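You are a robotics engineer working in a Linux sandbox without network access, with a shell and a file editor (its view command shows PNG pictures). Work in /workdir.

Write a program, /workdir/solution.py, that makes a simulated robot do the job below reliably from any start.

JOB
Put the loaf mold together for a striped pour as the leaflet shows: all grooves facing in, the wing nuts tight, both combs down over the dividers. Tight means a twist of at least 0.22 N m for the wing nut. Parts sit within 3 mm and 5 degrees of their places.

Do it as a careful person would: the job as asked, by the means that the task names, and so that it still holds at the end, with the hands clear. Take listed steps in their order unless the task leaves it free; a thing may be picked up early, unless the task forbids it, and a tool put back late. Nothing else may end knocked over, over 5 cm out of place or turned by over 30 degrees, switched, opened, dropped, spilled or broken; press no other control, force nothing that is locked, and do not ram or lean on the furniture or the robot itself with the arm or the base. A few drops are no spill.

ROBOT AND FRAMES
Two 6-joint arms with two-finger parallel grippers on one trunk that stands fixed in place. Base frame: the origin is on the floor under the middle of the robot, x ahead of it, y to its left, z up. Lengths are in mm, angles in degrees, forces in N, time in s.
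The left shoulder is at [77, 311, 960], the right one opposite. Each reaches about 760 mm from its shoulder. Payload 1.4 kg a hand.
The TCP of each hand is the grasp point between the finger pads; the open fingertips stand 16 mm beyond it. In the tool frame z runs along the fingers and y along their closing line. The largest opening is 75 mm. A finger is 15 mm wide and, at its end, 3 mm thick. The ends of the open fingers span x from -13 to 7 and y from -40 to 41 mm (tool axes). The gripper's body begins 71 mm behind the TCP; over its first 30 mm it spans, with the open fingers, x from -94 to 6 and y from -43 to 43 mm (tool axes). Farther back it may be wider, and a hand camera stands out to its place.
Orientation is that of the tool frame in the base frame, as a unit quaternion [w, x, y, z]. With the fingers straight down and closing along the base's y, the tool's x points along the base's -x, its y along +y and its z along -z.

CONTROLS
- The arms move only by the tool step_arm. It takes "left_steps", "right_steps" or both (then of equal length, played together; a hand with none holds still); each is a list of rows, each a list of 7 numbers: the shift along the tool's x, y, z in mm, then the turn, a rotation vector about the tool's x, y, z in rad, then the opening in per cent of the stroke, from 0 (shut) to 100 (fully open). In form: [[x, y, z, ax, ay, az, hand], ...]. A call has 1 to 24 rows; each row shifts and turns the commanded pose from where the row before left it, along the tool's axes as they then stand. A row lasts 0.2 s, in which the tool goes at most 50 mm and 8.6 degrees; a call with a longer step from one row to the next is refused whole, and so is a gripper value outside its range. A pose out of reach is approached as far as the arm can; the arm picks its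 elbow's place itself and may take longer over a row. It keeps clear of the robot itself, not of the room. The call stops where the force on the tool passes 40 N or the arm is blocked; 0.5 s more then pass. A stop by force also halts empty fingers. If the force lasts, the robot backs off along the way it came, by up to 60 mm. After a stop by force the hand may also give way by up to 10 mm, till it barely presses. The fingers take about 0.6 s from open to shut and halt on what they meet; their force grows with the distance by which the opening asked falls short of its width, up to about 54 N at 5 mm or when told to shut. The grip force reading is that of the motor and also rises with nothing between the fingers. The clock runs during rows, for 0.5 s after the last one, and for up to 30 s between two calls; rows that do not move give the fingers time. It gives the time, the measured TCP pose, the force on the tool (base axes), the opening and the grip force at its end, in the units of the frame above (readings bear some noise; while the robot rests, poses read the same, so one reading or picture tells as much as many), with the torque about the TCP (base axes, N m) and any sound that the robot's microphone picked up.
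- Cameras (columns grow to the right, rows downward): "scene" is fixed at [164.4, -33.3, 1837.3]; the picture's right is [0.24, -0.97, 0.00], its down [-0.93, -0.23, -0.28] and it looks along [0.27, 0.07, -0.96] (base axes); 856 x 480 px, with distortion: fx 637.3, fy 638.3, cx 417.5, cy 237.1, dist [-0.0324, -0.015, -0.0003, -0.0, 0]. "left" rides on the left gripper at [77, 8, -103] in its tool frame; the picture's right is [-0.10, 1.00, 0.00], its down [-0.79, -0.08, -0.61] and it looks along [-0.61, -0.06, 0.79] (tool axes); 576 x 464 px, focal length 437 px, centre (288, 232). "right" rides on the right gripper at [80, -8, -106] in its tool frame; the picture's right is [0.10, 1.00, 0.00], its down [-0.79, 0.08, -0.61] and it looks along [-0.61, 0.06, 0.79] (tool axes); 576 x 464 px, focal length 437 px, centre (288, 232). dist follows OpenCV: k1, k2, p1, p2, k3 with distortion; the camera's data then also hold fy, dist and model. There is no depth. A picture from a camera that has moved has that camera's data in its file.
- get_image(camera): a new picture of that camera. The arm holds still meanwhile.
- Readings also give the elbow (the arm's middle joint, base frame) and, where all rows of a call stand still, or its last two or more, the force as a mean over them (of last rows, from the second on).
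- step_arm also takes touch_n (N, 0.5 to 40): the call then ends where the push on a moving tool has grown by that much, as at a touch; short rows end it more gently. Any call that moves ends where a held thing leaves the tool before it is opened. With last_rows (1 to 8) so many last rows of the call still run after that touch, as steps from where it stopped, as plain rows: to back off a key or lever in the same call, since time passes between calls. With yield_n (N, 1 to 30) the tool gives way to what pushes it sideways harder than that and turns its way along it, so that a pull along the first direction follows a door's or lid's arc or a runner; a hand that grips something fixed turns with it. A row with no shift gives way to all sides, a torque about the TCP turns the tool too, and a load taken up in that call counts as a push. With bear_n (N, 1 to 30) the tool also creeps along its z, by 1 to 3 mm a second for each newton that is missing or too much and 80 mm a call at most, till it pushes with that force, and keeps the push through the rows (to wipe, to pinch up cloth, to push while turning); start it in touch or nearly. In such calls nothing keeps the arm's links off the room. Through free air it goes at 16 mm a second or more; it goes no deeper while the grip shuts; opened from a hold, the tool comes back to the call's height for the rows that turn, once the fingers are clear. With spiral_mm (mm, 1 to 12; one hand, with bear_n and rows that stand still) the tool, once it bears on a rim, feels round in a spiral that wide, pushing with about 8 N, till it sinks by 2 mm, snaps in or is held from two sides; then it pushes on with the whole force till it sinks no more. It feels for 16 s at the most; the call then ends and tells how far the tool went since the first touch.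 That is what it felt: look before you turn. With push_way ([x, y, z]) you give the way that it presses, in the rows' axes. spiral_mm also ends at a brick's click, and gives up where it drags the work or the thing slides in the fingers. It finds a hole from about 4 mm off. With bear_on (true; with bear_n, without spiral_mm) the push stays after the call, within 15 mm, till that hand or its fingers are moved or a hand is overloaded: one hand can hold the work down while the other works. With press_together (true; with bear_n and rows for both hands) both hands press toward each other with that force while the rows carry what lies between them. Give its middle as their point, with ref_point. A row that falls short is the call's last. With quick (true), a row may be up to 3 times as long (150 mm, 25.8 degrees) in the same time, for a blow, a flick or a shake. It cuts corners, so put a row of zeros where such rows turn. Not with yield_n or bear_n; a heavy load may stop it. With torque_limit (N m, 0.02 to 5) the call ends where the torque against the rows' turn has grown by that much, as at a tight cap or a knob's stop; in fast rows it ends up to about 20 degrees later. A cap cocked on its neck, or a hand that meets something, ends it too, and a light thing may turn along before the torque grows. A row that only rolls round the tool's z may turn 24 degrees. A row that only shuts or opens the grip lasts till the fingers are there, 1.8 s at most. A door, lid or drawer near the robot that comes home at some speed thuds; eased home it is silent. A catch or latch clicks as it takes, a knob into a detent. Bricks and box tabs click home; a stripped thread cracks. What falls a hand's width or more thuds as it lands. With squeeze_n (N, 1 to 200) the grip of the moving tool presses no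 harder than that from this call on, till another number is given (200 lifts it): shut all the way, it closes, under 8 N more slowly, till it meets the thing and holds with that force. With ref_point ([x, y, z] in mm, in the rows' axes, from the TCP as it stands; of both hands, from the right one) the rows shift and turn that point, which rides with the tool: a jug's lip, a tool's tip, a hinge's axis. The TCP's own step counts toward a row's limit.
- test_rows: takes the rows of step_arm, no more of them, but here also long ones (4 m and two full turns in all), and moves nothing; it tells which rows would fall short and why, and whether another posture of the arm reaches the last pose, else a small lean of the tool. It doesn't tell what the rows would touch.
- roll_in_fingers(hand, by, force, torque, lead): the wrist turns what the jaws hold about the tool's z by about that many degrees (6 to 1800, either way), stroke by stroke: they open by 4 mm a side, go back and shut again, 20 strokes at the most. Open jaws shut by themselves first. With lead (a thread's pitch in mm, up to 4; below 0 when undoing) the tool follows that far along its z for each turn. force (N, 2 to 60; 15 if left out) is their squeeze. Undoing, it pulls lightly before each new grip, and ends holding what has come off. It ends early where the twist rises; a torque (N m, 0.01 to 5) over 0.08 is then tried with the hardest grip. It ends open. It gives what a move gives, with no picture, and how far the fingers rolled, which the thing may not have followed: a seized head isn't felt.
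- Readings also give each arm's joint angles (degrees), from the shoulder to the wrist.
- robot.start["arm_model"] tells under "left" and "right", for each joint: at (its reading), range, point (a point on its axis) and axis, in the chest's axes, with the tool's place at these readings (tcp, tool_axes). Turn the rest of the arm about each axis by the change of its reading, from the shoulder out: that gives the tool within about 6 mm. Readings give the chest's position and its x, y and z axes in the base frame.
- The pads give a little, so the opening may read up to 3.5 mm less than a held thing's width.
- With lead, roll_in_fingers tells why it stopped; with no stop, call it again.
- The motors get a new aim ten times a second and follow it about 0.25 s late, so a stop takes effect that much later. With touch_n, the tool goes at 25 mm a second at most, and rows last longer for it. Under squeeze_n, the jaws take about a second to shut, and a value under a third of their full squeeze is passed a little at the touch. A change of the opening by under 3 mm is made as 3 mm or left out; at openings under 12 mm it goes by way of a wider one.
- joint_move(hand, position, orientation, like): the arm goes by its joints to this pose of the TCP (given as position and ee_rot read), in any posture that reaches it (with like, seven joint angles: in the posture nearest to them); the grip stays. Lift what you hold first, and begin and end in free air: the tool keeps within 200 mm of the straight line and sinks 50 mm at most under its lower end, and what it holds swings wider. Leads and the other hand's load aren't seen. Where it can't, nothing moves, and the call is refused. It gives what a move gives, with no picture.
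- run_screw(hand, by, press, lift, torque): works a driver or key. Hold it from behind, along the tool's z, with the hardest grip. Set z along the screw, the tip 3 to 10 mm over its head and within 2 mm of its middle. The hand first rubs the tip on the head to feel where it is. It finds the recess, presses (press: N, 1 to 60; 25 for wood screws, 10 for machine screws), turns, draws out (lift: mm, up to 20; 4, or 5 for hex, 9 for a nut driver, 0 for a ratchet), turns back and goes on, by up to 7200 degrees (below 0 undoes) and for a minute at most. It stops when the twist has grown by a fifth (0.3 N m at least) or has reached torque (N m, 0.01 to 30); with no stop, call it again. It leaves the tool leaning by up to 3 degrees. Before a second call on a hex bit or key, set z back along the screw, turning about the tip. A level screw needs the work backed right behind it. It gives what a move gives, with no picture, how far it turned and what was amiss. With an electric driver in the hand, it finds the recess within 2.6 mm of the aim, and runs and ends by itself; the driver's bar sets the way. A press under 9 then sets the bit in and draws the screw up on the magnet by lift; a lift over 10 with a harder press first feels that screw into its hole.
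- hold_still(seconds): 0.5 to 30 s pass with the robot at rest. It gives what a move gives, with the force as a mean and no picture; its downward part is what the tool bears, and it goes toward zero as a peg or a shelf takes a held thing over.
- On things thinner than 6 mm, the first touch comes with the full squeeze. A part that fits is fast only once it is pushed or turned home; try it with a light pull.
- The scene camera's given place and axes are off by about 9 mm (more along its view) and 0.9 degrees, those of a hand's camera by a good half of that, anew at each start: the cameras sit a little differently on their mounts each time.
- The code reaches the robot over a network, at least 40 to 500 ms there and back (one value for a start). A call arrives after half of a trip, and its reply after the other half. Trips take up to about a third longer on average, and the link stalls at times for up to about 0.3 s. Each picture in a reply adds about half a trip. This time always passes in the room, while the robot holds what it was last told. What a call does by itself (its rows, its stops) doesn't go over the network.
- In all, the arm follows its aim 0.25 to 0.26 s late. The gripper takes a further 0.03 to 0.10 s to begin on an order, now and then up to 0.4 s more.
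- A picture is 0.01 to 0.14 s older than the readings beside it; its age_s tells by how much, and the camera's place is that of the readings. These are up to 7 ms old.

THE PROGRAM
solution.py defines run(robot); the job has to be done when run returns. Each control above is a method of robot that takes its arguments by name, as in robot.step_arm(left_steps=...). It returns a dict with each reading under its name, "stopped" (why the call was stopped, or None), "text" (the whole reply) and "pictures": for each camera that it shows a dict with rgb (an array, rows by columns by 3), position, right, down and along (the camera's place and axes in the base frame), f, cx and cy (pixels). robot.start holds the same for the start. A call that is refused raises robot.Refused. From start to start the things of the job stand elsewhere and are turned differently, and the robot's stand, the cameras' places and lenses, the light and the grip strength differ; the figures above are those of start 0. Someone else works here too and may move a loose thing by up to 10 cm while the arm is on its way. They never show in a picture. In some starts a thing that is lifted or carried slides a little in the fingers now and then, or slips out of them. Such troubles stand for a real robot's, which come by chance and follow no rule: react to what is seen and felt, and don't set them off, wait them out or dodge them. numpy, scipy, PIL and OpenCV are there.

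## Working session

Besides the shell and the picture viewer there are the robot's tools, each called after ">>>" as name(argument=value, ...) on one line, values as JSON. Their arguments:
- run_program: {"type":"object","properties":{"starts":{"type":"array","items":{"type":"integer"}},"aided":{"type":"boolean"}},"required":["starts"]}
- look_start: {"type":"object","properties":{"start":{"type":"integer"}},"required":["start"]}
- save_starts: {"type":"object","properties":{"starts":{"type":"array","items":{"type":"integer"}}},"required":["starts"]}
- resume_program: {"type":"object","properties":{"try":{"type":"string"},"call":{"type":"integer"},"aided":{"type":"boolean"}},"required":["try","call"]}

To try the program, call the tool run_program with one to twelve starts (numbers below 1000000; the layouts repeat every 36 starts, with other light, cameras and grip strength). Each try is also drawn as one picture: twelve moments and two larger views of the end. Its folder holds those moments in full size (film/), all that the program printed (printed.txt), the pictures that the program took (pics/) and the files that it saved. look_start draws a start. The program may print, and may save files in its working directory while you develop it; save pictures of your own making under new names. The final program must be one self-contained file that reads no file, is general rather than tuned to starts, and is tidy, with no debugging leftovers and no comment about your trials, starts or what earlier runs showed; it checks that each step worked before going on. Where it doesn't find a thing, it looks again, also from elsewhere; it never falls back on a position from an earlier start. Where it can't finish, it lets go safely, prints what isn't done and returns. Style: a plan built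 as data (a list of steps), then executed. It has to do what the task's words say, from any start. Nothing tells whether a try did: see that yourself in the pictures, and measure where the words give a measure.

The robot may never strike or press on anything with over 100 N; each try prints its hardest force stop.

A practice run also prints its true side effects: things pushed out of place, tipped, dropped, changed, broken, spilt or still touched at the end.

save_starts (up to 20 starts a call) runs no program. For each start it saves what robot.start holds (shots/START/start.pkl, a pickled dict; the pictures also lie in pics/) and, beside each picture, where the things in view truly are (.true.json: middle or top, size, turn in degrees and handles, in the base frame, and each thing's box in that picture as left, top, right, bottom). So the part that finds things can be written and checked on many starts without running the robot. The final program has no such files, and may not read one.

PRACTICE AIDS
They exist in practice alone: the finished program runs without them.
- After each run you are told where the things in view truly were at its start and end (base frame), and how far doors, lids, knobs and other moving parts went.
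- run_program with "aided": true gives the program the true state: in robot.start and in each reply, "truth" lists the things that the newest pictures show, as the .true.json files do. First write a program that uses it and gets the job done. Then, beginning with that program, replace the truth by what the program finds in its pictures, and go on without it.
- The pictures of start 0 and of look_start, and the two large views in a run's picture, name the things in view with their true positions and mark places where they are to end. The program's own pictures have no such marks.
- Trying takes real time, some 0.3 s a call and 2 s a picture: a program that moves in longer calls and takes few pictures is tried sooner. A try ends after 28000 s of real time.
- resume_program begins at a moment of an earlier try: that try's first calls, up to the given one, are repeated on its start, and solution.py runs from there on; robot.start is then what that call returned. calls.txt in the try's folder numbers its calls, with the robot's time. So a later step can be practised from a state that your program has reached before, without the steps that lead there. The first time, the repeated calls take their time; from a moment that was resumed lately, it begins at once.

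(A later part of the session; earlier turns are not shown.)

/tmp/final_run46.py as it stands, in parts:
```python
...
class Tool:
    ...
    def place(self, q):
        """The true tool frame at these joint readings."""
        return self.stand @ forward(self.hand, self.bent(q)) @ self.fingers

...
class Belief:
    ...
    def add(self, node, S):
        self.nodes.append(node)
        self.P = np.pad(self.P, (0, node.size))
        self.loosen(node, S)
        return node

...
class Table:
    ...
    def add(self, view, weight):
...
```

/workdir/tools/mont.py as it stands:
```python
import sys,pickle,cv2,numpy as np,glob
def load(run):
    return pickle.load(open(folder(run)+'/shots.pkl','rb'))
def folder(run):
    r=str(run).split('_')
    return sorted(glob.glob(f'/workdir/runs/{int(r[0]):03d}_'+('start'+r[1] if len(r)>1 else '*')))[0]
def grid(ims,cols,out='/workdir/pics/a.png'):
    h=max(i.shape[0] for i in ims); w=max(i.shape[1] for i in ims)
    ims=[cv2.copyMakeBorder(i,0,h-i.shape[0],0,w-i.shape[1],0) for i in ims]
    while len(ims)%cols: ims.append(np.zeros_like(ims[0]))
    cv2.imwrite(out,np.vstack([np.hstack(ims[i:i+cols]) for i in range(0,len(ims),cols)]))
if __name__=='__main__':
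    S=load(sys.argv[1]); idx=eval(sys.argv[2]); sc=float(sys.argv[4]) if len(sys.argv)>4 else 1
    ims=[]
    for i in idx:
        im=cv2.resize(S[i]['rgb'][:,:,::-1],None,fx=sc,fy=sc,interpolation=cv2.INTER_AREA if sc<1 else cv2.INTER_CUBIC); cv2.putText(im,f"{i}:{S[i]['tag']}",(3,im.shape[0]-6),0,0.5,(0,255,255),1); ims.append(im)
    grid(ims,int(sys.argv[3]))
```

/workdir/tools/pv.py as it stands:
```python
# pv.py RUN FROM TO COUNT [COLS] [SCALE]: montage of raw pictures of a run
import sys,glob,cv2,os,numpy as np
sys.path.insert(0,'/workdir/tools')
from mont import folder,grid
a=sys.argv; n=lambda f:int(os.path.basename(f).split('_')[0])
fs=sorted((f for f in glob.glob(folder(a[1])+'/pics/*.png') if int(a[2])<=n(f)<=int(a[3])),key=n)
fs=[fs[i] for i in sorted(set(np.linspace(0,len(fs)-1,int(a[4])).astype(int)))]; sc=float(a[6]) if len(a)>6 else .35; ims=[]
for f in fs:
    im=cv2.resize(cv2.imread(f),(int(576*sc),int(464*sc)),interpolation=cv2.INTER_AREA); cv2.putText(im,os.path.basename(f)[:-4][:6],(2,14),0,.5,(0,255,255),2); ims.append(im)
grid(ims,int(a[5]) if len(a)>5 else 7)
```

>>> run_program(starts=[360,363,366,369,372,375,378,382,386,389,392,395])

```text
start 360: the program ran to its end; ended at 2488 s after 1322 calls; force stops 0; side effects: none; picture: runs/046_start360/film.png
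truly, at the start (base frame, mm): mold base middle [456.0, 103.0, 789.0], turned 27.0 degrees; long wall middle [508.0, 485.0, 783.0], turned -177.0 degrees; grooved end plate middle [547.0, 346.0, 783.0], turned -91.0 degrees; long wall middle [484.0, 420.0, 783.0], turned -1.0 degrees; grooved end plate middle [417.0, 349.0, 783.0], turned -91.0 degrees; divider middle [506.0, -113.0, 790.0], turned 0.0 degrees; divider middle [506.0, -153.0, 790.0], turned 0.0 degrees; divider middle [506.0, -193.0, 790.0], turned 0.0 degrees; spacer comb middle [521.0, -250.0, 767.0], turned -90.0 degrees; spacer comb middle [521.0, -295.0, 767.0], turned -90.0 degrees; wing nut middle [496.0, -351.0, 747.0], turned 34.0 degrees; wing nut middle [321.0, -348.0, 747.0], turned 76.0 degrees; wing nut middle [642.0, -183.0, 747.0], turned -111.0 degrees; wing nut middle [324.0, -178.0, 747.0], turned 73.0 degrees; mold wall board middle [483.0, 392.0, 750.0], turned -91.0 degrees; mold divider board middle [481.0, -210.0, 754.0], turned -90.0 degrees
truly, at the end (base frame, mm): mold base middle [356.0, 104.0, 789.0], turned 82.0 degrees; long wall middle [296.0, 113.0, 796.0], turned 82.0 degrees; grooved end plate middle [371.0, 210.0, 796.0], turned 82.0 degrees; long wall middle [416.0, 95.0, 796.0], turned -98.0 degrees; grooved end plate middle [341.0, -2.0, 796.0], turned -98.0 degrees; divider middle [331.0, 108.0, 803.0], turned 82.0 degrees; divider middle [381.0, 101.0, 803.0], turned 82.0 degrees; divider middle [356.0, 104.0, 803.0], turned 82.0 degrees; spacer comb middle [361.0, 137.0, 842.0], turned -98.0 degrees; spacer comb middle [351.0, 71.0, 842.0], turned -98.0 degrees; wing nut middle [405.0, 18.0, 840.0], turned -40.0 degrees; wing nut middle [427.0, 172.0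, 840.0], turned -41.0 degrees; wing nut middle [306.0, 190.0, 840.0], turned -61.0 degrees; wing nut middle [284.0, 35.0, 840.0], turned 151.0 degrees; mold wall board middle [483.0, 392.0, 750.0], turned -91.0 degrees; mold divider board middle [481.0, -210.0, 754.0], turned -90.0 degrees
The mold is together.

start 363: the program ran to its end; ended at 2089 s after 1239 calls; force stops 0; side effects: none; picture: runs/046_start363/film.png
truly, at the start (base frame, mm): mold base middle [465.0, -25.0, 789.0], turned -91.0 degrees; long wall middle [458.0, 498.0, 780.0], turned -48.0 degrees; grooved end plate middle [542.0, 283.0, 783.0], turned -94.0 degrees; long wall middle [427.0, 356.0, 783.0], turned -173.0 degrees; grooved end plate middle [413.0, 292.0, 783.0], turned -94.0 degrees; divider middle [478.0, -223.0, 790.0], turned 4.0 degrees; divider middle [481.0, -262.0, 790.0], turned 4.0 degrees; divider middle [484.0, -302.0, 790.0], turned 4.0 degrees; spacer comb middle [503.0, -358.0, 767.0], turned -86.0 degrees; spacer comb middle [506.0, -403.0, 767.0], turned -86.0 degrees; wing nut middle [624.0, -45.0, 747.0], turned -71.0 degrees; wing nut middle [295.0, -153.0, 747.0], turned 34.0 degrees; wing nut middle [387.0, -494.0, 747.0], turned 165.0 degrees; wing nut middle [481.0, -491.0, 747.0], turned -152.0 degrees; mold wall board middle [481.0, 333.0, 750.0], turned -94.0 degrees; mold divider board middle [460.0, -321.0, 754.0], turned -86.0 degrees
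truly, at the end (base frame, mm): mold base middle [372.0, -2.0, 789.0], turned -90.0 degrees; long wall middle [433.0, -3.0, 796.0], turned -90.0 degrees; grooved end plate middle [373.0, 105.0, 796.0], turned 89.0 degrees; long wall middle [311.0, -1.0, 796.0], turned 90.0 degrees; grooved end plate middle [372.0, -110.0, 796.0], turned -91.0 degrees; divider middle [397.0, -2.0, 803.0], turned 90.0 degrees; divider middle [372.0, -3.0, 803.0], turned 90.0 degrees; divider middle [348.0, -3.0, 803.0], turned 90.0 degrees; spacer comb middle [373.0, -35.0, 842.0], turned -91.0 degrees; spacer comb middle [373.0, 31.0, 842.0], turned -91.0 degrees; wing nut middle [310.0, -80.0, 840.0], turned -157.0 degrees; wing nut middle [312.0, 76.0, 840.0], turned -38.0 degrees; wing nut middle [434.0, 75.0, 840.0], turned 128.0 degrees; wing nut middle [432.0, -81.0, 840.0], turned -37.0 degrees; mold divider board middle [460.0, -321.0, 754.0], turned -86.0 degrees; mold wall board middle [481.0, 333.0, 750.0], turned -94.0 degrees
The mold is together.

start 366: the program ran to its end; ended at 3186 s after 1786 calls; force stops 0; side effects: none; picture: runs/046_start366/film.png
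truly, at the start (base frame, mm): mold base middle [434.0, 97.0, 789.0], turned -15.0 degrees; long wall middle [385.0, 650.0, 775.0], turned -30.0 degrees; grooved end plate middle [494.0, 383.0, 783.0], turned -91.0 degrees; long wall middle [431.0, 458.0, 783.0], turned -1.0 degrees; grooved end plate middle [365.0, 386.0, 783.0], turned -91.0 degrees; divider middle [456.0, -63.0, 790.0], turned 0.0 degrees; divider middle [456.0, -103.0, 790.0], turned 0.0 degrees; divider middle [456.0, -143.0, 790.0], turned 0.0 degrees; spacer comb middle [471.0, -200.0, 767.0], turned -90.0 degrees; spacer comb middle [471.0, -245.0, 767.0], turned -90.0 degrees; wing nut middle [274.0, 267.0, 747.0], turned -12.0 degrees; wing nut middle [272.0, -76.0, 746.0], turned 158.0 degrees; wing nut middle [366.0, -349.0, 747.0], turned -144.0 degrees; mold wall board middle [431.0, 430.0, 750.0], turned -91.0 degrees; mold divider board middle [431.0, -160.0, 754.0], turned -90.0 degrees
truly, at the end (base frame, mm): mold base middle [379.0, 160.0, 789.0], turned -15.0 degrees; long wall middle [364.0, 102.0, 796.0], turned 165.0 degrees; grooved end plate middle [276.0, 188.0, 796.0], turned 165.0 degrees; long wall middle [395.0, 220.0, 796.0], turned -15.0 degrees; grooved end plate middle [483.0, 133.0, 796.0], turned -14.0 degrees; divider middle [380.0, 160.0, 803.0], turned -15.0 degrees; divider middle [374.0, 136.0, 803.0], turned -15.0 degrees; divider middle [387.0, 184.0, 803.0], turned -15.0 degrees; spacer comb middle [412.0, 152.0, 842.0], turned -15.0 degrees; spacer comb middle [347.0, 168.0, 842.0], turned 165.0 degrees; wing nut middle [470.0, 199.0, 840.0], turned 42.0 degrees; wing nut middle [439.0, 81.0, 840.0], turned 103.0 degrees; wing nut middle [288.0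, 121.0, 840.0], turned -138.0 degrees; wing nut middle [320.0, 239.0, 840.0], turned -145.0 degrees; mold wall board middle [431.0, 430.0, 750.0], turned -91.0 degrees; mold divider board middle [426.0, -176.0, 754.0], turned -90.0 degrees
The mold is together.

start 369: the program ran to its end; ended at 2399 s after 1509 calls; force stops 0; side effects: none; picture: runs/046_start369/film.png
truly, at the start (base frame, mm): mold base middle [427.0, 71.0, 789.0], turned -88.0 degrees; long wall middle [373.0, 574.0, 780.0], turned 33.0 degrees; grooved end plate middle [444.0, 359.0, 783.0], turned -89.0 degrees; long wall middle [346.0, 402.0, 783.0], turned 0.0 degrees; grooved end plate middle [314.0, 357.0, 783.0], turned -89.0 degrees; divider middle [406.0, -113.0, 790.0], turned 0.0 degrees; divider middle [406.0, -153.0, 790.0], turned 0.0 degrees; divider middle [406.0, -193.0, 790.0], turned 0.0 degrees; spacer comb middle [421.0, -250.0, 767.0], turned -90.0 degrees; spacer comb middle [421.0, -295.0, 767.0], turned -90.0 degrees; wing nut middle [216.0, -364.0, 747.0], turned -169.0 degrees; wing nut middle [197.0, -148.0, 747.0], turned 80.0 degrees; wing nut middle [315.0, -248.0, 755.0], turned -172.0 degrees; wing nut middle [213.0, 7.0, 747.0], turned 124.0 degrees; mold divider board middle [381.0, -210.0, 754.0], turned -90.0 degrees; mold wall board middle [379.0, 403.0, 750.0], turned -89.0 degrees
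truly, at the end (base frame, mm): mold base middle [352.0, 106.0, 789.0], turned -88.0 degrees; long wall middle [412.0, 108.0, 796.0], turned -88.0 degrees; grooved end plate middle [348.0, 213.0, 796.0], turned 92.0 degrees; long wall middle [291.0, 105.0, 796.0], turned 92.0 degrees; grooved end plate middle [355.0, -1.0, 796.0], turned -88.0 degrees; divider middle [377.0, 107.0, 803.0], turned -88.0 degrees; divider middle [327.0, 106.0, 803.0], turned 92.0 degrees; divider middle [352.0, 105.0, 803.0], turned 92.0 degrees; spacer comb middle [353.0, 74.0, 842.0], turned -88.0 degrees; spacer comb middle [352.0, 140.0, 842.0], turned -88.0 degrees; wing nut middle [289.0, 182.0, 840.0], turned -32.0 degrees; wing nut middle [411.0, 186.0, 840.0], turned -79.0 degrees; wing nut middle [415.0, 30.0, 840.0], turned 14.0 degrees; wing nut middle [293.0, 26.0, 840.0], turned 7.0 degrees; mold wall board middle [379.0, 403.0, 750.0], turned -89.0 degrees; mold divider board middle [381.0, -210.0, 754.0], turned -90.0 degrees
The mold is together.

start 372: the program ran to its end; ended at 2321 s after 1376 calls; force stops 0; side effects: none; picture: runs/046_start372/film.png
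truly, at the start (base frame, mm): mold base middle [474.0, 24.0, 789.0], turned -97.0 degrees; long wall middle [407.0, 530.0, 780.0], turned -164.0 degrees; grooved end plate middle [491.0, 336.0, 783.0], turned -90.0 degrees; long wall middle [427.0, 409.0, 783.0], turned 0.0 degrees; grooved end plate middle [361.0, 337.0, 783.0], turned -90.0 degrees; divider middle [456.0, -163.0, 790.0], turned 0.0 degrees; divider middle [456.0, -203.0, 790.0], turned 0.0 degrees; divider middle [456.0, -243.0, 790.0], turned 0.0 degrees; spacer comb middle [471.0, -300.0, 767.0], turned -90.0 degrees; spacer comb middle [471.0, -345.0, 767.0], turned -90.0 degrees; wing nut middle [273.0, -50.0, 747.0], turned -40.0 degrees; wing nut middle [330.0, 23.0, 747.0], turned -128.0 degrees; wing nut middle [391.0, -400.0, 747.0], turned 117.0 degrees; wing nut middle [257.0, -172.0, 747.0], turned -100.0 degrees; mold wall board middle [427.0, 381.0, 750.0], turned -90.0 degrees; mold divider board middle [431.0, -260.0, 754.0], turned -90.0 degrees
truly, at the end (base frame, mm): mold base middle [376.0, 37.0, 789.0], turned -99.0 degrees; long wall middle [315.0, 47.0, 796.0], turned 81.0 degrees; grooved end plate middle [393.0, 143.0, 796.0], turned 81.0 degrees; long wall middle [437.0, 28.0, 796.0], turned -99.0 degrees; grooved end plate middle [359.0, -68.0, 796.0], turned -99.0 degrees; divider middle [351.0, 41.0, 803.0], turned 81.0 degrees; divider middle [401.0, 34.0, 803.0], turned 81.0 degrees; divider middle [376.0, 37.0, 803.0], turned 81.0 degrees; spacer comb middle [371.0, 5.0, 842.0], turned -99.0 degrees; spacer comb middle [381.0, 70.0, 842.0], turned -99.0 degrees; wing nut middle [424.0, -49.0, 840.0], turned 136.0 degrees; wing nut middle [448.0, 105.0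, 840.0], turned -54.0 degrees; wing nut middle [328.0, 124.0, 840.0], turned 178.0 degrees; wing nut middle [303.0, -30.0, 840.0], turned -57.0 degrees; mold wall board middle [427.0, 381.0, 750.0], turned -90.0 degrees; mold divider board middle [431.0, -260.0, 754.0], turned -90.0 degrees
The mold is together.

start 375: the program ran to its end; ended at 2439 s after 1450 calls; force stops 0; side effects: none; picture: runs/046_start375/film.png
truly, at the start (base frame, mm): mold base middle [565.0, 15.0, 789.0], turned -88.0 degrees; long wall middle [587.0, 467.0, 781.0], turned -146.0 degrees; grooved end plate middle [600.0, 275.0, 783.0], turned -86.0 degrees; long wall middle [530.0, 343.0, 783.0], turned 4.0 degrees; grooved end plate middle [471.0, 265.0, 783.0], turned -86.0 degrees; divider middle [556.0, -213.0, 790.0], turned 0.0 degrees; divider middle [556.0, -253.0, 790.0], turned 0.0 degrees; divider middle [556.0, -293.0, 790.0], turned 0.0 degrees; spacer comb middle [571.0, -350.0, 767.0], turned -90.0 degrees; spacer comb middle [571.0, -395.0, 767.0], turned -90.0 degrees; wing nut middle [560.0, -457.0, 747.0], turned -161.0 degrees; wing nut middle [373.0, -399.0, 747.0], turned 35.0 degrees; wing nut middle [432.0, -123.0, 747.0], turned 128.0 degrees; wing nut middle [636.0, -437.0, 748.0], turned 97.0 degrees; mold divider board middle [531.0, -310.0, 754.0], turned -90.0 degrees; mold wall board middle [532.0, 315.0, 750.0], turned -86.0 degrees
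truly, at the end (base frame, mm): mold base middle [407.0, -8.0, 789.0], turned -89.0 degrees; long wall middle [345.0, -9.0, 796.0], turned 91.0 degrees; grooved end plate middle [404.0, 100.0, 796.0], turned 91.0 degrees; long wall middle [467.0, -7.0, 796.0], turned -89.0 degrees; grooved end plate middle [409.0, -115.0, 796.0], turned -89.0 degrees; divider middle [382.0, -9.0, 803.0], turned 91.0 degrees; divider middle [431.0, -7.0, 803.0], turned 91.0 degrees; divider middle [406.0, -8.0, 803.0], turned 91.0 degrees; spacer comb middle [408.0, -41.0, 842.0], turned -89.0 degrees; spacer comb middle [406.0, 25.0, 842.0], turned -89.0 degrees; wing nut middle [469.0, -85.0, 840.0], turned 164.0 degrees; wing nut middle [347.0, -88.0, 840.0], turned -38.0 degrees; wing nut middle [344.0, 68.0, 840.0], turned 133.0 degrees; wing nut middle [466.0, 71.0, 840.0], turned -52.0 degrees; mold wall board middle [532.0, 315.0, 750.0], turned -86.0 degrees; mold divider board middle [531.0, -310.0, 754.0], turned -90.0 degrees
The mold is together.

start 378: the program ran to its end; ended at 2148 s after 1258 calls; force stops 0; side effects: none; picture: runs/046_start378/film.png
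truly, at the start (base frame, mm): mold base middle [521.0, -70.0, 789.0], turned -97.0 degrees; long wall middle [519.0, 411.0, 775.0], turned 179.0 degrees; grooved end plate middle [546.0, 195.0, 783.0], turned -90.0 degrees; long wall middle [475.0, 261.0, 783.0], turned -9.0 degrees; grooved end plate middle [416.0, 195.0, 783.0], turned -90.0 degrees; divider middle [490.0, -263.0, 790.0], turned 3.0 degrees; divider middle [493.0, -303.0, 790.0], turned 3.0 degrees; divider middle [495.0, -343.0, 790.0], turned 3.0 degrees; spacer comb middle [513.0, -399.0, 767.0], turned -87.0 degrees; spacer comb middle [515.0, -444.0, 767.0], turned -87.0 degrees; wing nut middle [335.0, -366.0, 755.0], turned -21.0 degrees; wing nut middle [404.0, -497.0, 747.0], turned -12.0 degrees; wing nut middle [327.0, -479.0, 747.0], turned 96.0 degrees; wing nut middle [334.0, -181.0, 747.0], turned 137.0 degrees; mold wall board middle [481.0, 240.0, 750.0], turned -90.0 degrees; mold divider board middle [471.0, -361.0, 754.0], turned -87.0 degrees
truly, at the end (base frame, mm): mold base middle [360.0, -43.0, 789.0], turned -85.0 degrees; long wall middle [300.0, -48.0, 796.0], turned 95.0 degrees; grooved end plate middle [350.0, 64.0, 796.0], turned 95.0 degrees; long wall middle [420.0, -36.0, 796.0], turned -85.0 degrees; grooved end plate middle [371.0, -149.0, 796.0], turned -85.0 degrees; divider middle [386.0, -39.0, 803.0], turned 95.0 degrees; divider middle [361.0, -43.0, 803.0], turned 95.0 degrees; divider middle [335.0, -46.0, 803.0], turned 96.0 degrees; spacer comb middle [364.0, -75.0, 842.0], turned -85.0 degrees; spacer comb middle [358.0, -10.0, 842.0], turned -84.0 degrees; wing nut middle [307.0, -126.0, 840.0], turned -33.0 degrees; wing nut middle [414.0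, 41.0, 840.0], turned -47.0 degrees; wing nut middle [429.0, -115.0, 840.0], turned -15.0 degrees; wing nut middle [292.0, 29.0, 840.0], turned 151.0 degrees; mold divider board middle [471.0, -361.0, 754.0], turned -87.0 degrees; mold wall board middle [481.0, 240.0, 750.0], turned -90.0 degrees
The mold is together.

start 382: the program ran to its end; ended at 2294 s after 1262 calls; force stops 0; side effects: none; picture: runs/046_start382/film.png
truly, at the start (base frame, mm): mold base middle [418.0, -36.0, 789.0], turned 162.0 degrees; long wall middle [459.0, 432.0, 780.0], turned -64.0 degrees; grooved end plate middle [479.0, 208.0, 783.0], turned -99.0 degrees; long wall middle [475.0, 273.0, 783.0], turned 171.0 degrees; grooved end plate middle [351.0, 227.0, 783.0], turned -99.0 degrees; divider middle [469.0, -224.0, 790.0], turned -2.0 degrees; divider middle [468.0, -264.0, 790.0], turned -2.0 degrees; divider middle [466.0, -304.0, 790.0], turned -2.0 degrees; spacer comb middle [479.0, -361.0, 767.0], turned -92.0 degrees; spacer comb middle [478.0, -406.0, 767.0], turned -92.0 degrees; wing nut middle [366.0, -370.0, 755.0], turned 26.0 degrees; wing nut middle [321.0, -480.0, 747.0], turned 86.0 degrees; wing nut middle [249.0, -245.0, 747.0], turned -103.0 degrees; wing nut middle [278.0, -375.0, 747.0], turned 146.0 degrees; mold divider board middle [441.0, -319.0, 754.0], turned -92.0 degrees; mold wall board middle [422.0, 262.0, 750.0], turned -99.0 degrees
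truly, at the end (base frame, mm): mold base middle [353.0, -26.0, 789.0], turned 91.0 degrees; long wall middle [415.0, -25.0, 796.0], turned -89.0 degrees; grooved end plate middle [355.0, -133.0, 796.0], turned -89.0 degrees; long wall middle [292.0, -27.0, 796.0], turned 91.0 degrees; grooved end plate middle [352.0, 81.0, 796.0], turned 91.0 degrees; divider middle [329.0, -27.0, 803.0], turned 91.0 degrees; divider middle [379.0, -25.0, 803.0], turned 91.0 degrees; divider middle [354.0, -26.0, 803.0], turned 91.0 degrees; spacer comb middle [355.0, -59.0, 842.0], turned -89.0 degrees; spacer comb middle [354.0, 8.0, 842.0], turned -89.0 degrees; wing nut middle [413.0, 53.0, 840.0], turned 23.0 degrees; wing nut middle [294.0, -105.0, 840.0], turned -56.0 degrees; wing nut middle [416.0, -103.0, 840.0], turned 147.0 degrees; wing nut middle [291.0, 51.0, 840.0], turned 143.0 degrees; mold divider board middle [441.0, -319.0, 754.0], turned -92.0 degrees; mold wall board middle [422.0, 262.0, 750.0], turned -99.0 degrees
The mold is together.

start 386: the program ran to its end; ended at 2049 s after 1129 calls; force stops 0; side effects: none; picture: runs/046_start386/film.png
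truly, at the start (base frame, mm): mold base middle [581.0, -12.0, 789.0], turned 88.0 degrees; long wall middle [559.0, 440.0, 780.0], turned -163.0 degrees; grooved end plate middle [596.0, 245.0, 783.0], turned -90.0 degrees; long wall middle [552.0, 323.0, 783.0], turned -4.0 degrees; grooved end plate middle [466.0, 245.0, 783.0], turned -90.0 degrees; divider middle [556.0, -213.0, 790.0], turned 0.0 degrees; divider middle [556.0, -253.0, 790.0], turned 0.0 degrees; divider middle [556.0, -293.0, 790.0], turned 0.0 degrees; spacer comb middle [571.0, -350.0, 767.0], turned -90.0 degrees; spacer comb middle [571.0, -395.0, 767.0], turned -90.0 degrees; wing nut middle [400.0, -167.0, 747.0], turned -168.0 degrees; wing nut middle [402.0, -66.0, 747.0], turned 172.0 degrees; wing nut middle [403.0, -493.0, 747.0], turned -169.0 degrees; wing nut middle [396.0, -272.0, 755.0], turned -141.0 degrees; mold wall board middle [531.0, 290.0, 750.0], turned -90.0 degrees
truly, at the end (base frame, mm): mold base middle [400.0, 11.0, 789.0], turned 89.0 degrees; long wall middle [339.0, 12.0, 796.0], turned 89.0 degrees; grooved end plate middle [401.0, 118.0, 796.0], turned 89.0 degrees; long wall middle [461.0, 9.0, 796.0], turned -91.0 degrees; grooved end plate middle [399.0, -96.0, 796.0], turned -92.0 degrees; divider middle [376.0, 11.0, 803.0], turned 90.0 degrees; divider middle [425.0, 12.0, 803.0], turned 89.0 degrees; divider middle [400.0, 11.0, 803.0], turned 89.0 degrees; spacer comb middle [400.0, -22.0, 842.0], turned -91.0 degrees; spacer comb middle [401.0, 44.0, 842.0], turned -91.0 degrees; wing nut middle [462.0, 88.0, 840.0], turned 129.0 degrees; wing nut middle [340.0, 90.0, 840.0], turned -35.0 degrees; wing nut middle [459.0, -68.0, 840.0],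 turned 158.0 degrees; wing nut middle [337.0, -66.0, 840.0], turned 157.0 degrees; mold divider board middle [531.0, -310.0, 754.0], turned -90.0 degrees; mold wall board middle [531.0, 290.0, 750.0], turned -90.0 degrees
The mold is together.

start 389: the program ran to its end; ended at 2299 s after 1359 calls; force stops 0; side effects: none; picture: runs/046_start389/film.png
truly, at the start (base frame, mm): mold base middle [362.0, -51.0, 789.0], turned -19.0 degrees; long wall middle [380.0, 205.0, 783.0], turned -6.0 degrees; grooved end plate middle [446.0, 264.0, 783.0], turned -94.0 degrees; long wall middle [386.0, 340.0, 783.0], turned -4.0 degrees; grooved end plate middle [317.0, 272.0, 783.0], turned -94.0 degrees; divider middle [406.0, -213.0, 790.0], turned 0.0 degrees; divider middle [406.0, -253.0, 790.0], turned 0.0 degrees; divider middle [406.0, -293.0, 790.0], turned 0.0 degrees; spacer comb middle [421.0, -350.0, 767.0], turned -90.0 degrees; spacer comb middle [421.0, -395.0, 767.0], turned -90.0 degrees; wing nut middle [230.0, -428.0, 747.0], turned -75.0 degrees; wing nut middle [408.0, -456.0, 747.0], turned -13.0 degrees; wing nut middle [481.0, -440.0, 749.0], turned 58.0 degrees; wing nut middle [305.0, -445.0, 747.0], turned 65.0 degrees; mold divider board middle [381.0, -310.0, 754.0], turned -90.0 degrees; mold wall board middle [384.0, 313.0, 750.0], turned -94.0 degrees
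truly, at the end (base frame, mm): mold base middle [366.0, 6.0, 789.0], turned -78.0 degrees; long wall middle [306.0, -6.0, 796.0], turned 101.0 degrees; grooved end plate middle [387.0, -99.0, 796.0], turned -78.0 degrees; long wall middle [425.0, 19.0, 796.0], turned -78.0 degrees; grooved end plate middle [344.0, 111.0, 796.0], turned 102.0 degrees; divider middle [341.0, 0.0, 803.0], turned 101.0 degrees; divider middle [391.0, 11.0, 803.0], turned 101.0 degrees; divider middle [366.0, 6.0, 803.0], turned 101.0 degrees; spacer comb middle [359.0, 39.0, 842.0], turned -78.0 degrees; spacer comb middle [373.0, -26.0, 842.0], turned -78.0 degrees; wing nut middle [410.0, 94.0, 840.0], turned -86.0 degrees; wing nut middle [321.0, -83.0, 840.0], turned -24.0 degrees; wing nut middle [441.0, -59.0, 840.0], turned -7.0 degrees; wing nut middle [290.0, 70.0, 840.0], turned -157.0 degrees; mold divider board middle [381.0, -310.0, 754.0], turned -90.0 degrees; mold wall board middle [384.0, 312.0, 750.0], turned -94.0 degrees
The mold is together.

start 392: the program ran to its end; ended at 2269 s after 1309 calls; force stops 0; side effects: none; picture: runs/046_start392/film.png
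truly, at the start (base frame, mm): mold base middle [508.0, -34.0, 789.0], turned -91.0 degrees; long wall middle [385.0, 383.0, 781.0], turned -23.0 degrees; grooved end plate middle [496.0, 195.0, 783.0], turned -90.0 degrees; long wall middle [431.0, 268.0, 783.0], turned 0.0 degrees; grooved end plate middle [366.0, 195.0, 783.0], turned -90.0 degrees; divider middle [454.0, -266.0, 790.0], turned 0.0 degrees; divider middle [454.0, -306.0, 790.0], turned 0.0 degrees; divider middle [454.0, -346.0, 790.0], turned 0.0 degrees; spacer comb middle [469.0, -403.0, 767.0], turned -90.0 degrees; spacer comb middle [469.0, -448.0, 767.0], turned -90.0 degrees; wing nut middle [393.0, -225.0, 747.0], turned 66.0 degrees; wing nut middle [285.0, -133.0, 747.0], turned -8.0 degrees; wing nut middle [330.0, -193.0, 747.0], turned -31.0 degrees; wing nut middle [272.0, -422.0, 746.0], turned -9.0 degrees; mold wall board middle [431.0, 240.0, 750.0], turned -90.0 degrees; mold divider board middle [429.0, -363.0, 754.0], turned -90.0 degrees
truly, at the end (base frame, mm): mold base middle [364.0, -42.0, 789.0], turned -86.0 degrees; long wall middle [425.0, -38.0, 796.0], turned -86.0 degrees; grooved end plate middle [372.0, -149.0, 796.0], turned -85.0 degrees; long wall middle [303.0, -47.0, 796.0], turned 95.0 degrees; grooved end plate middle [355.0, 65.0, 796.0], turned 94.0 degrees; divider middle [339.0, -45.0, 803.0], turned 95.0 degrees; divider middle [364.0, -43.0, 803.0], turned 95.0 degrees; divider middle [389.0, -39.0, 803.0], turned 95.0 degrees; spacer comb middle [367.0, -75.0, 842.0], turned -85.0 degrees; spacer comb middle [362.0, -9.0, 842.0], turned -86.0 degrees; wing nut middle [297.0, 31.0, 840.0], turned 152.0 degrees; wing nut middle [431.0,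 -115.0, 840.0], turned 165.0 degrees; wing nut middle [309.0, -125.0, 840.0], turned -31.0 degrees; wing nut middle [419.0, 40.0, 840.0], turned -41.0 degrees; mold divider board middle [429.0, -363.0, 754.0], turned -90.0 degrees; mold wall board middle [431.0, 240.0, 750.0], turned -90.0 degrees
The mold is together.

start 395: the program ran to its end; ended at 2377 s after 1368 calls; force stops 0; side effects: none; picture: runs/046_start395/film.png
truly, at the start (base frame, mm): mold base middle [514.0, 71.0, 789.0], turned 161.0 degrees; long wall middle [640.0, 431.0, 783.0], turned 10.0 degrees; grooved end plate middle [594.0, 299.0, 783.0], turned -86.0 degrees; long wall middle [525.0, 368.0, 783.0], turned 4.0 degrees; grooved end plate middle [464.0, 291.0, 783.0], turned -86.0 degrees; divider middle [556.0, -163.0, 790.0], turned 0.0 degrees; divider middle [556.0, -203.0, 790.0], turned 0.0 degrees; divider middle [556.0, -243.0, 790.0], turned 0.0 degrees; spacer comb middle [571.0, -300.0, 767.0], turned -90.0 degrees; spacer comb middle [571.0, -345.0, 767.0], turned -90.0 degrees; wing nut middle [527.0, -409.0, 747.0], turned 38.0 degrees; wing nut middle [422.0, -398.0, 747.0], turned 104.0 degrees; wing nut middle [351.0, -245.0, 747.0], turned 60.0 degrees; wing nut middle [467.0, -351.0, 755.0], turned -172.0 degrees; mold divider board middle [531.0, -260.0, 754.0], turned -90.0 degrees; mold wall board middle [527.0, 340.0, 750.0], turned -86.0 degrees
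truly, at the end (base frame, mm): mold base middle [398.0, 17.0, 789.0], turned 95.0 degrees; long wall middle [460.0, 22.0, 796.0], turned -85.0 degrees; grooved end plate middle [390.0, 123.0, 796.0], turned 95.0 degrees; long wall middle [338.0, 11.0, 796.0], turned 95.0 degrees; grooved end plate middle [408.0, -90.0, 796.0], turned -85.0 degrees; divider middle [423.0, 20.0, 803.0], turned 95.0 degrees; divider middle [374.0, 15.0, 803.0], turned 95.0 degrees; divider middle [398.0, 17.0, 803.0], turned 95.0 degrees; spacer comb middle [395.0, 49.0, 842.0], turned -85.0 degrees; spacer comb middle [402.0, -16.0, 842.0], turned -85.0 degrees; wing nut middle [466.0, -56.0, 840.0], turned -47.0 degrees; wing nut middle [452.0, 100.0, 840.0], turned 92.0 degrees; wing nut middle [330.0, 89.0, 840.0], turned -166.0 degrees; wing nut middle [344.0, -66.0, 840.0], turned 17.0 degrees; mold wall board middle [527.0, 340.0, 750.0], turned -86.0 degrees; mold divider board middle [531.0, -260.0, 754.0], turned -90.0 degrees
The mold is together.
```

```bash
cd /workdir && cmp solution.py /tmp/final_run46.py && cmp solution.py runs/046_start360/solution.py && echo "same file as tried" && python - <<'E'
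import numpy as np
# base, wall, plate, wall, plate, 3 dividers, 2 combs, 4 nuts: (x, y, turn); heights were 796/803/842/840 in every try
D={360:[(356,104,82),(296,113,82),(371,210,82),(416,95,-98),(341,-2,-98),(331,108,82),(381,101,82),(356,104,82),(361,137,-98),(351,71,-98),(405,18),(427,172),(306,190),(284,35)],
363:[(372,-2,-90),(433,-3,-90),(373,105,89),(311,-1,90),(372,-110,-91),(397,-2,90),(372,-3,90),(348,-3,90),(373,-35,-91),(373,31,-91),(310,-80),(312,76),(434,75),(432,-81)],
366:[(379,160,-15),(364,102,165),(276,188,165),(395,220,-15),(483,133,-14),(380,160,-15),(374,136,-15),(387,184,-15),(412,152,-15),(347,168,165),(470,199),(439,81),(288,121),(320,239)],
369:[(352,106,-88),(412,108,-88),(348,213,92),(291,105,92),(355,-1,-88),(377,107,-88),(327,106,92),(352,105,92),(353,74,-88),(352,140,-88),(289,182),(411,186),(415,30),(293,26)],
372:[(376,37,-99),(315,47,81),(393,143,81),(437,28,-99),(359,-68,-99),(351,41,81),(401,34,81),(376,37,81),(371,5,-99),(381,70,-99),(424,-49),(448,105),(328,124),(303,-30)],
375:[(407,-8,-89),(345,-9,91),(404,100,91),(467,-7,-89),(409,-115,-89),(382,-9,91),(431,-7,91),(406,-8,91),(408,-41,-89),(406,25,-89),(469,-85),(347,-88),(344,68),(466,71)],
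378:[(360,-43,-85),(300,-48,95),(350,64,95),(420,-36,-85),(371,-149,-85),(386,-39,95),(361,-43,95),(335,-46,96),(364,-75,-85),(358,-10,-84),(307,-126),(414,41),(429,-115),(292,29)],
382:[(353,-26,91),(415,-25,-89),(355,-133,-89),(292,-27,91),(352,81,91),(329,-27,91),(379,-25,91),(354,-26,91),(355,-59,-89),(354,8,-89),(413,53),(294,-105),(416,-103),(291,51)],
386:[(400,11,89),(339,12,89),(401,118,89),(461,9,-91),(399,-96,-92),(376,11,90),(425,12,89),(400,11,89),(400,-22,-91),(401,44,-91),(462,88),(340,90),(459,-68),(337,-66)],
389:[(366,6,-78),(306,-6,101),(387,-99,-78),(425,19,-78),(344,111,102),(341,0,101),(391,11,101),(366,6,101),(359,39,-78),(373,-26,-78),(410,94),(321,-83),(441,-59),(290,70)],
392:[(364,-42,-86),(425,-38,-86),(372,-149,-85),(303,-47,95),(355,65,94),(339,-45,95),(364,-43,95),(389,-39,95),(367,-75,-85),(362,-9,-86),(297,31),(431,-115),(309,-125),(419,40)],
395:[(398,17,95),(460,22,-85),(390,123,95),(338,11,95),(408,-90,-85),(423,20,95),(374,15,95),(398,17,95),(395,49,-85),(402,-16,-85),(466,-56),(452,100),(330,89),(344,-66)]}
import sys; sys.argv=['x']; import solution as S
seats={k:[np.array(s.place[:2],float) for s in S.SEATS if s.kind==k] for k in('wall','plate','divider','comb','nut')}
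print({k:[p.tolist() for p in v] for k,v in seats.items()})
kinds=['wall','plate','wall','plate']+['divider']*3+['comb']*2+['nut']*4
for s,r in D.items():
    b=np.array(r[0][:2]); a=np.radians(r[0][2]); R=np.array([[np.cos(a),np.sin(a)],[-np.sin(a),np.cos(a)]])
    e=[];an=[];face=[];used=set()
    for k,p in zip(kinds,r[1:]):
        l=R@(np.array(p[:2])-b); d=[np.linalg.norm(l-q) for q in seats[k]]; i=int(np.argmin(d)); e.append(d[i]); used.add((k,i))
        if len(p)>2:
            t=(p[2]-r[0][2]); an.append(abs((t+90)%180-90))
            if k in('wall','plate'): face.append(int(np.sign((l[1] if k=='wall' else l[0])*np.cos(np.radians(t)))))
    print(s,'max mm %.1f'%max(e),kinds[int(np.argmax(e))],'max deg',max(an),'seats',len(used),'facing',face)
E
python - <<'E'
import cv2,numpy as np,glob
ims=[]
for d in sorted(glob.glob('/workdir/runs/046_*')):
    import os
    fs=sorted(glob.glob(d+'/pics/*.png'),key=lambda f:int(os.path.basename(f).split('_')[0]))
    im=cv2.resize(cv2.imread(fs[-1]),(384,309),interpolation=cv2.INTER_AREA); cv2.putText(im,d[-3:],(4,20),0,.7,(0,255,255),2); ims.append(im)
cv2.imwrite('/workdir/pics/b.png',np.vstack([np.hstack(ims[i:i+4]) for i in (0,4,8)]))
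E
```

```text
same file as tried
{'wall': [[0.0, -61.0], [0.0, 61.0]], 'plate': [[-107.0, 0.0], [107.0, 0.0]], 'divider': [[0.0, 0.0], [0.0, -25.0], [0.0, 25.0]], 'comb': [[-33.0, 0.0], [33.0, 0.0]], 'nut': [[-78.0, -61.0], [78.0, 61.0], [-78.0, 61.0], [78.0, -61.0]]}
360 max mm 0.8 nut max deg 0 seats 13 facing [1, 1, 1, 1]
363 max mm 1.4 nut max deg 1 seats 13 facing [1, 1, 1, 1]
366 max mm 1.5 divider max deg 1 seats 13 facing [1, 1, 1, 1]
369 max mm 1.5 comb max deg 0 seats 13 facing [1, 1, 1, 1]
372 max mm 1.0 divider max deg 0 seats 13 facing [1, 1, 1, 1]
375 max mm 1.5 plate max deg 0 seats 13 facing [1, 1, 1, 1]
378 max mm 2.1 divider max deg 1 seats 13 facing [1, 1, 1, 1]
382 max mm 1.9 comb max deg 0 seats 13 facing [1, 1, 1, 1]
386 max mm 1.4 divider max deg 1 seats 13 facing [1, 1, 1, 1]
389 max mm 1.6 nut max deg 1 seats 13 facing [1, 1, 1, 1]
392 max mm 1.6 plate max deg 1 seats 13 facing [1, 1, 1, 1]
395 max mm 1.5 plate max deg 0 seats 13 facing [1, 1, 1, 1]
```

View /workdir/pics/b.png

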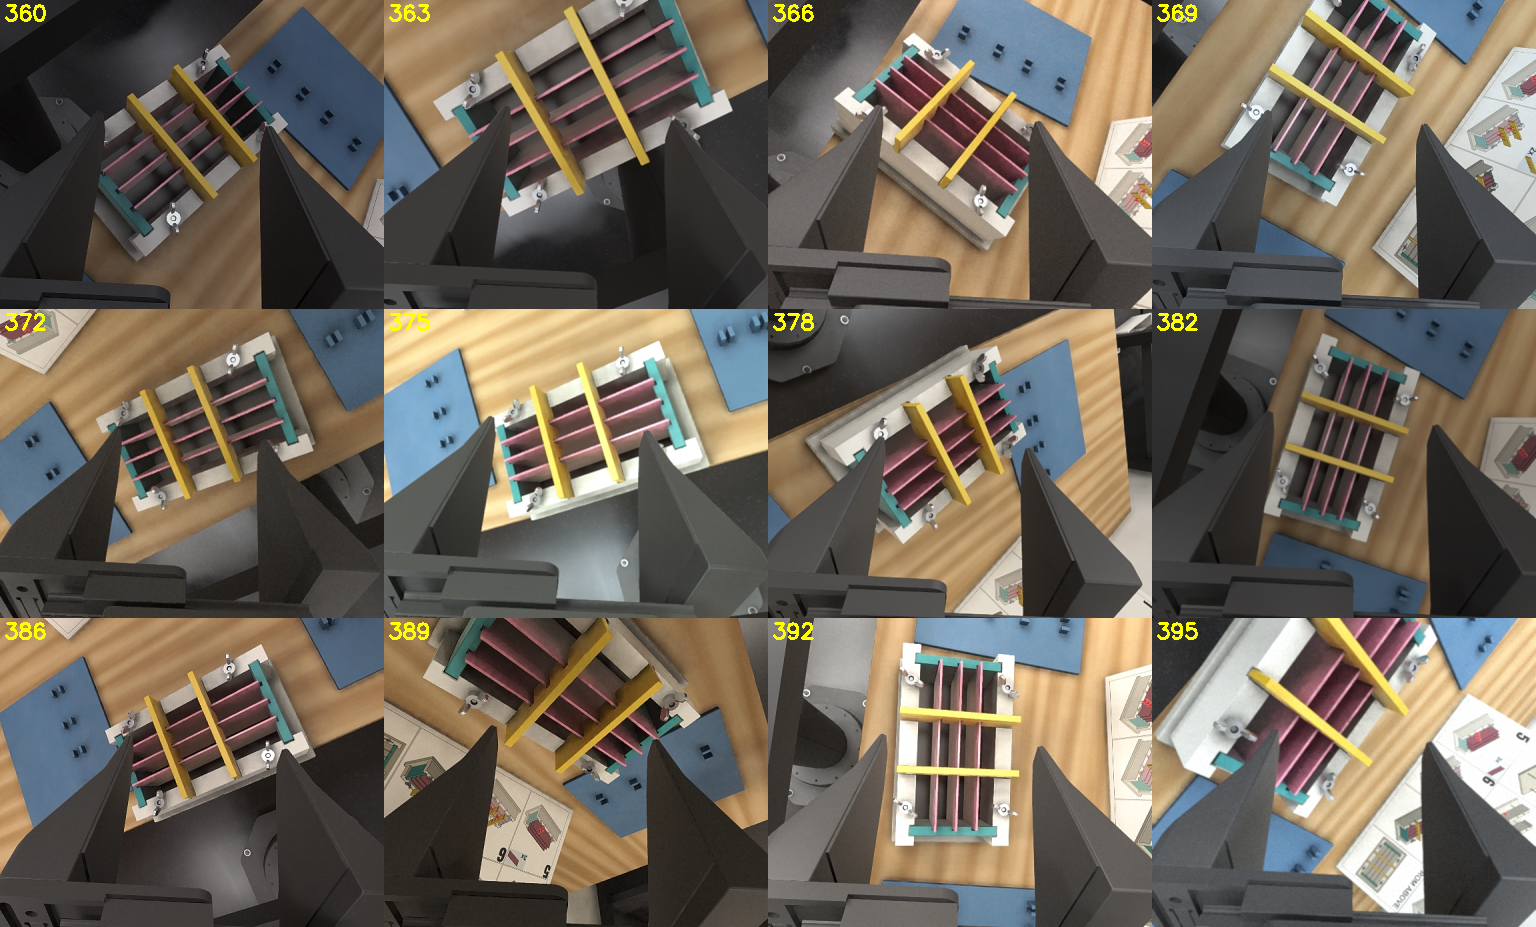

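View /workdir/runs/046_start366/film.png

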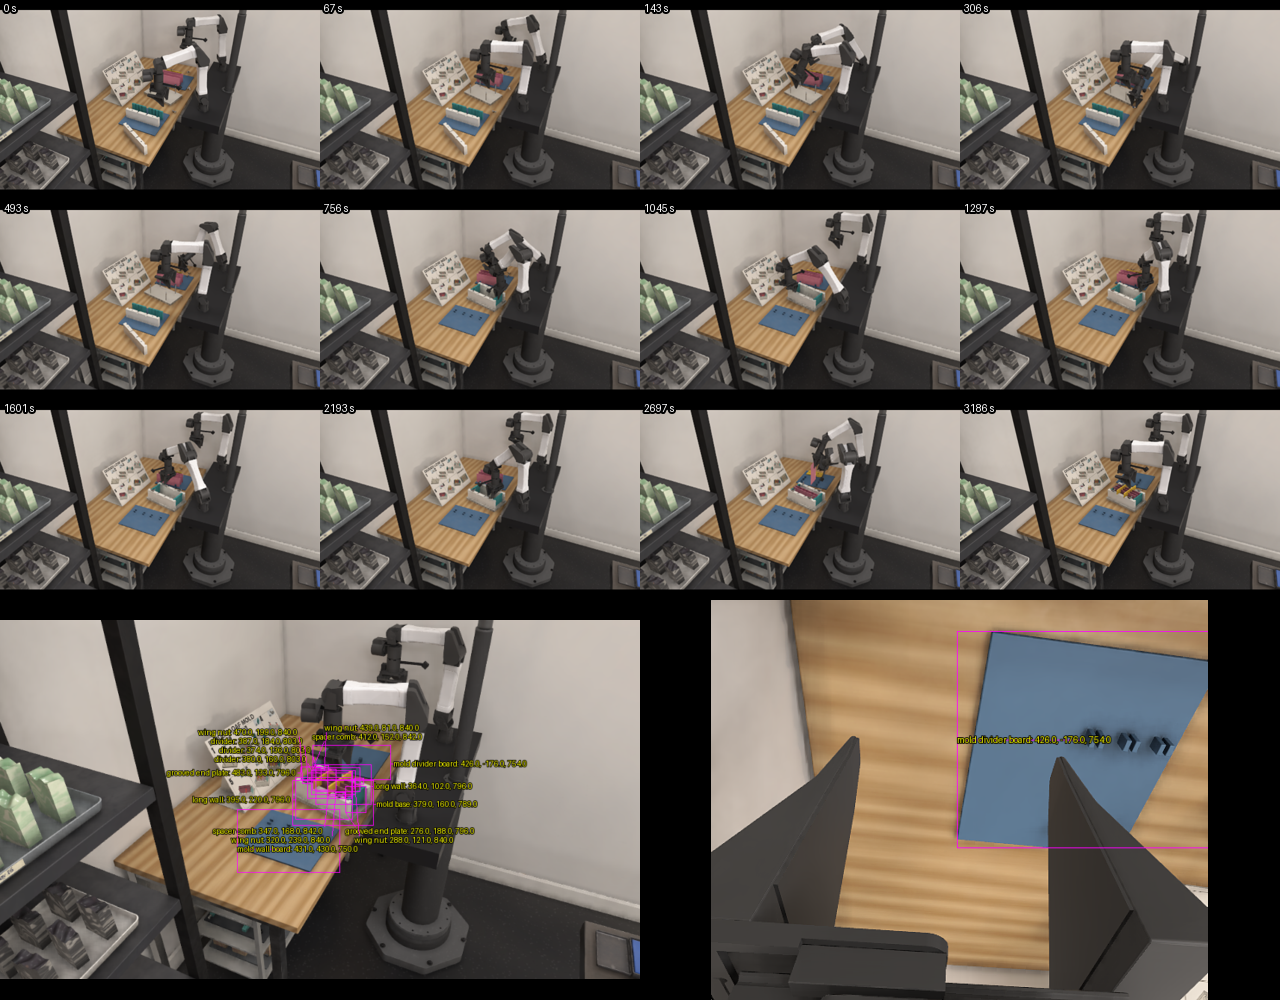

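```bash
cd /workdir && grep -n "TIGHT" solution.py; grep -n "def tighten" -B42 -A48 solution.py | cut -c1-170; echo ---; grep -nE "open\(|pickle|\.load\(|imwrite|savez|note\(|print\(|truth|import " solution.py | cut -c1-140; grep -niE "#.*(trial|run [0-9]|start [0-9]|debug|todo|layout)" solution.py; sed -n 1,14p solution.py; python tools/pv.py 46_366 60 1500 70 10 0.26
```

```text
2205:TIGHT = 0.45
2361:            tight = self.twist_felt(arm) > TIGHT
2323-            if (mm < 2.0 and abs(skew) < 9) or attempt >= 3:
2324-                self.shut(arm, kind)
2325-                if abs(arm.gap - width) < 5:
2326-                    return self.roll_of(swing)
2327-                self.fingers(arm, WING_OPENING)
2328-                self.belief.loosen(nut, spread([0, 0, 0.3], [0, 0, 25]))
2329-        raise Trouble('cannot get hold of the wings of a nut')
2330-
2331-    def release_nut(self, swing, nut, offset, start):
2332-        arm, turned = swing.arm, start - self.roll_of(swing)
2333-        self.on_stud(nut, nut.seat, heading(arm.T[:3, 1]) - offset, nut.local[2, 3] - STUD_TOP - PITCH * turned / 360,
2334-                     spread([0.15, 0.15, 0.3], [0.3, 0.3, 8]))
2335-        self.go({arm: [arm.q]}, free=False)
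2336-        self.fingers(arm, WING_OPENING, squeeze_n=200)
2337-
2338-    def run_down(self, swing, nut):
2339-        """Turn the nut by its wing tips, half a turn at a time, until it bears on the wall."""
2340-        for _ in range(int(2 * THREAD / PITCH) + 10):
2341-            roll = self.pinch_nut(swing, nut, 0, 'wings')
2342-            left = nut.local[2, 3] - WALL_TOP
2343-            stopped = self.roll(swing, nut, roll, max(swing.low + 5, swing.first - 180), 7.5 if left > 1.5 else 4.0,
2344-                                press=2.5 if left > THREAD - 2 else 0.5, free=False, torque_limit=0.25)
2345-            resists = stopped or self.twist_felt(swing.arm) > 0.16
2346-            self.release_nut(swing, nut, 0, roll)
2347-            if resists and left < 1.5:
2348-                return
2349-        raise Trouble('a nut does not run down its thread')
2350-
2351-    def wrench(self, swing, nut, offset):
2352-        """Wind the nut on in small steps. True once it bears the twist that counts as tight."""
2353-        arm, tight = swing.arm, False
2354-        if swing.roll_for(nut, offset) < swing.low + 15:
2355-            return False
2356-        start = self.pinch_nut(swing, nut, offset, 'wrench')
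2357-        while not tight and self.roll_of(swing) > max(swing.low, start - (90 if offset else 22)):
2358-            aim = turned_about(arm.aim, turn(Z, -4), nut.T[:3, 3])
2359-            if slack(inverse(arm.hand, aim)) < 0 or self.send({arm: [(aim, 0.0)] * 4}):
2360-                break
2361-            tight = self.twist_felt(arm) > TIGHT
2362-        self.release_nut(swing, nut, offset - 10 if offset else 0, start)
2363-        return tight
2364-
2365:    def tighten(self, seat):
2366-        nut, swing = next(nut for nut in self.all('nut') if nut.seat is seat), self.swing(seat)
2367-        if swing is None:
2368-            raise Trouble(f'{seat.name} cannot be turned from here')
2369-        arm = swing.arm
2370-        poses = [swing.pose(nut.T[:3, 3], roll) for roll in range(swing.low, swing.high, 30)]
2371-        self.reach(arm, shifted(swing.pose(nut.T[:3, 3], swing.roll_for(nut, 0)), 22 * Z), WING_OPENING, poses)
2372-        self.expect(arm, self.base, nut)
2373-        for _ in range(3):
2374-            self.run_down(swing, nut)
2375-            if any(self.wrench(swing, nut, offset) for offset in (ACROSS_HUB, 0, ACROSS_HUB)):
2376-                self.slide(arm, shifted(arm.T, 25 * Z))
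2377-                self.belief.loosen(self.base, self.base.play(1, 1))
2378-                self.expect(arm, self.base, nut)
2379-                return
2380-        raise Trouble(f'{seat.name} does not get tight')
2381-
2382-
2383-# ---------------------------------------------------------------- drawing the base within reach
2384-
2385-STUD_TOPS = np.array([seat.place for seat in NUT_SEATS])
2386-TOW_OPENING = 30.0
2387-
2388-
2389-def site_cost(T):
2390-    """How awkward the work is with the base at T: its studs have to be near enough, yet clear of the robot."""
2391-    studs = apply(T, STUD_TOPS)
2392-    far = np.min([np.linalg.norm((studs - shoulder(hand))[:, :2], axis=1) for hand in SIDE], 0).max()
2393-    askew = wrap(heading(T[:3, 0]) - 90, 180)
2394-    return (max(0, far - 435) / 18) ** 2 + (max(0, 290 - studs[:, 0].min()) / 15) ** 2 + (askew / 75) ** 2
2395-
2396-
2397-class Tow:
2398-    """One hand's hold on a stud. It keeps its bearing to the shoulder while the stud turns between the pads."""
2399-
2400-    def __init__(self, arm, stud, roll, lean):
2401-        self.arm, self.stud, self.roll, self.lean = arm, stud, roll, lean
2402-        self.cost, self.boxes = (roll / 60) ** 2 + (lean / 30) ** 2, []
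2403-
2404-    def pose(self, base):
2405-        top = apply(base, self.stud)
2406-        return pinch(top, -Z, level(heading(top - shoulder(self.arm.hand)) + self.roll + 90), -self.lean, 24.0, [-3, 0, 3])
2407-
2408-    def rate(self, way, obstacles):
2409-        """Note the arm's boxes for as much of the way as it can follow."""
2410-        for base in way:
2411-            space = Space(self.arm, np.vstack([obstacles, placed(SHAPES['base'].hull, base)]))
2412-            cost = strain(space, self.pose(base), TOW_OPENING, 40.0)
2413-            if cost == math.inf:
---
1:import math
2:import re
3:from itertools import product
4:import numpy as np
5:import cv2
6:from scipy.sparse.csgraph import dijkstra
7:from scipy.spatial.distance import cdist
8:from scipy.spatial.transform import Rotation
3076:            print(f'Stopped because {trouble}. Not done: ' + ', '.join(step[0] for step in PLAN[index:]))
3078:    print('The mold is together.')
import math
import re
from itertools import product
import numpy as np
import cv2
from scipy.sparse.csgraph import dijkstra
from scipy.spatial.distance import cdist
from scipy.spatial.transform import Rotation

# ---------------------------------------------------------------- frames

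X, Y, Z = np.eye(3)
```

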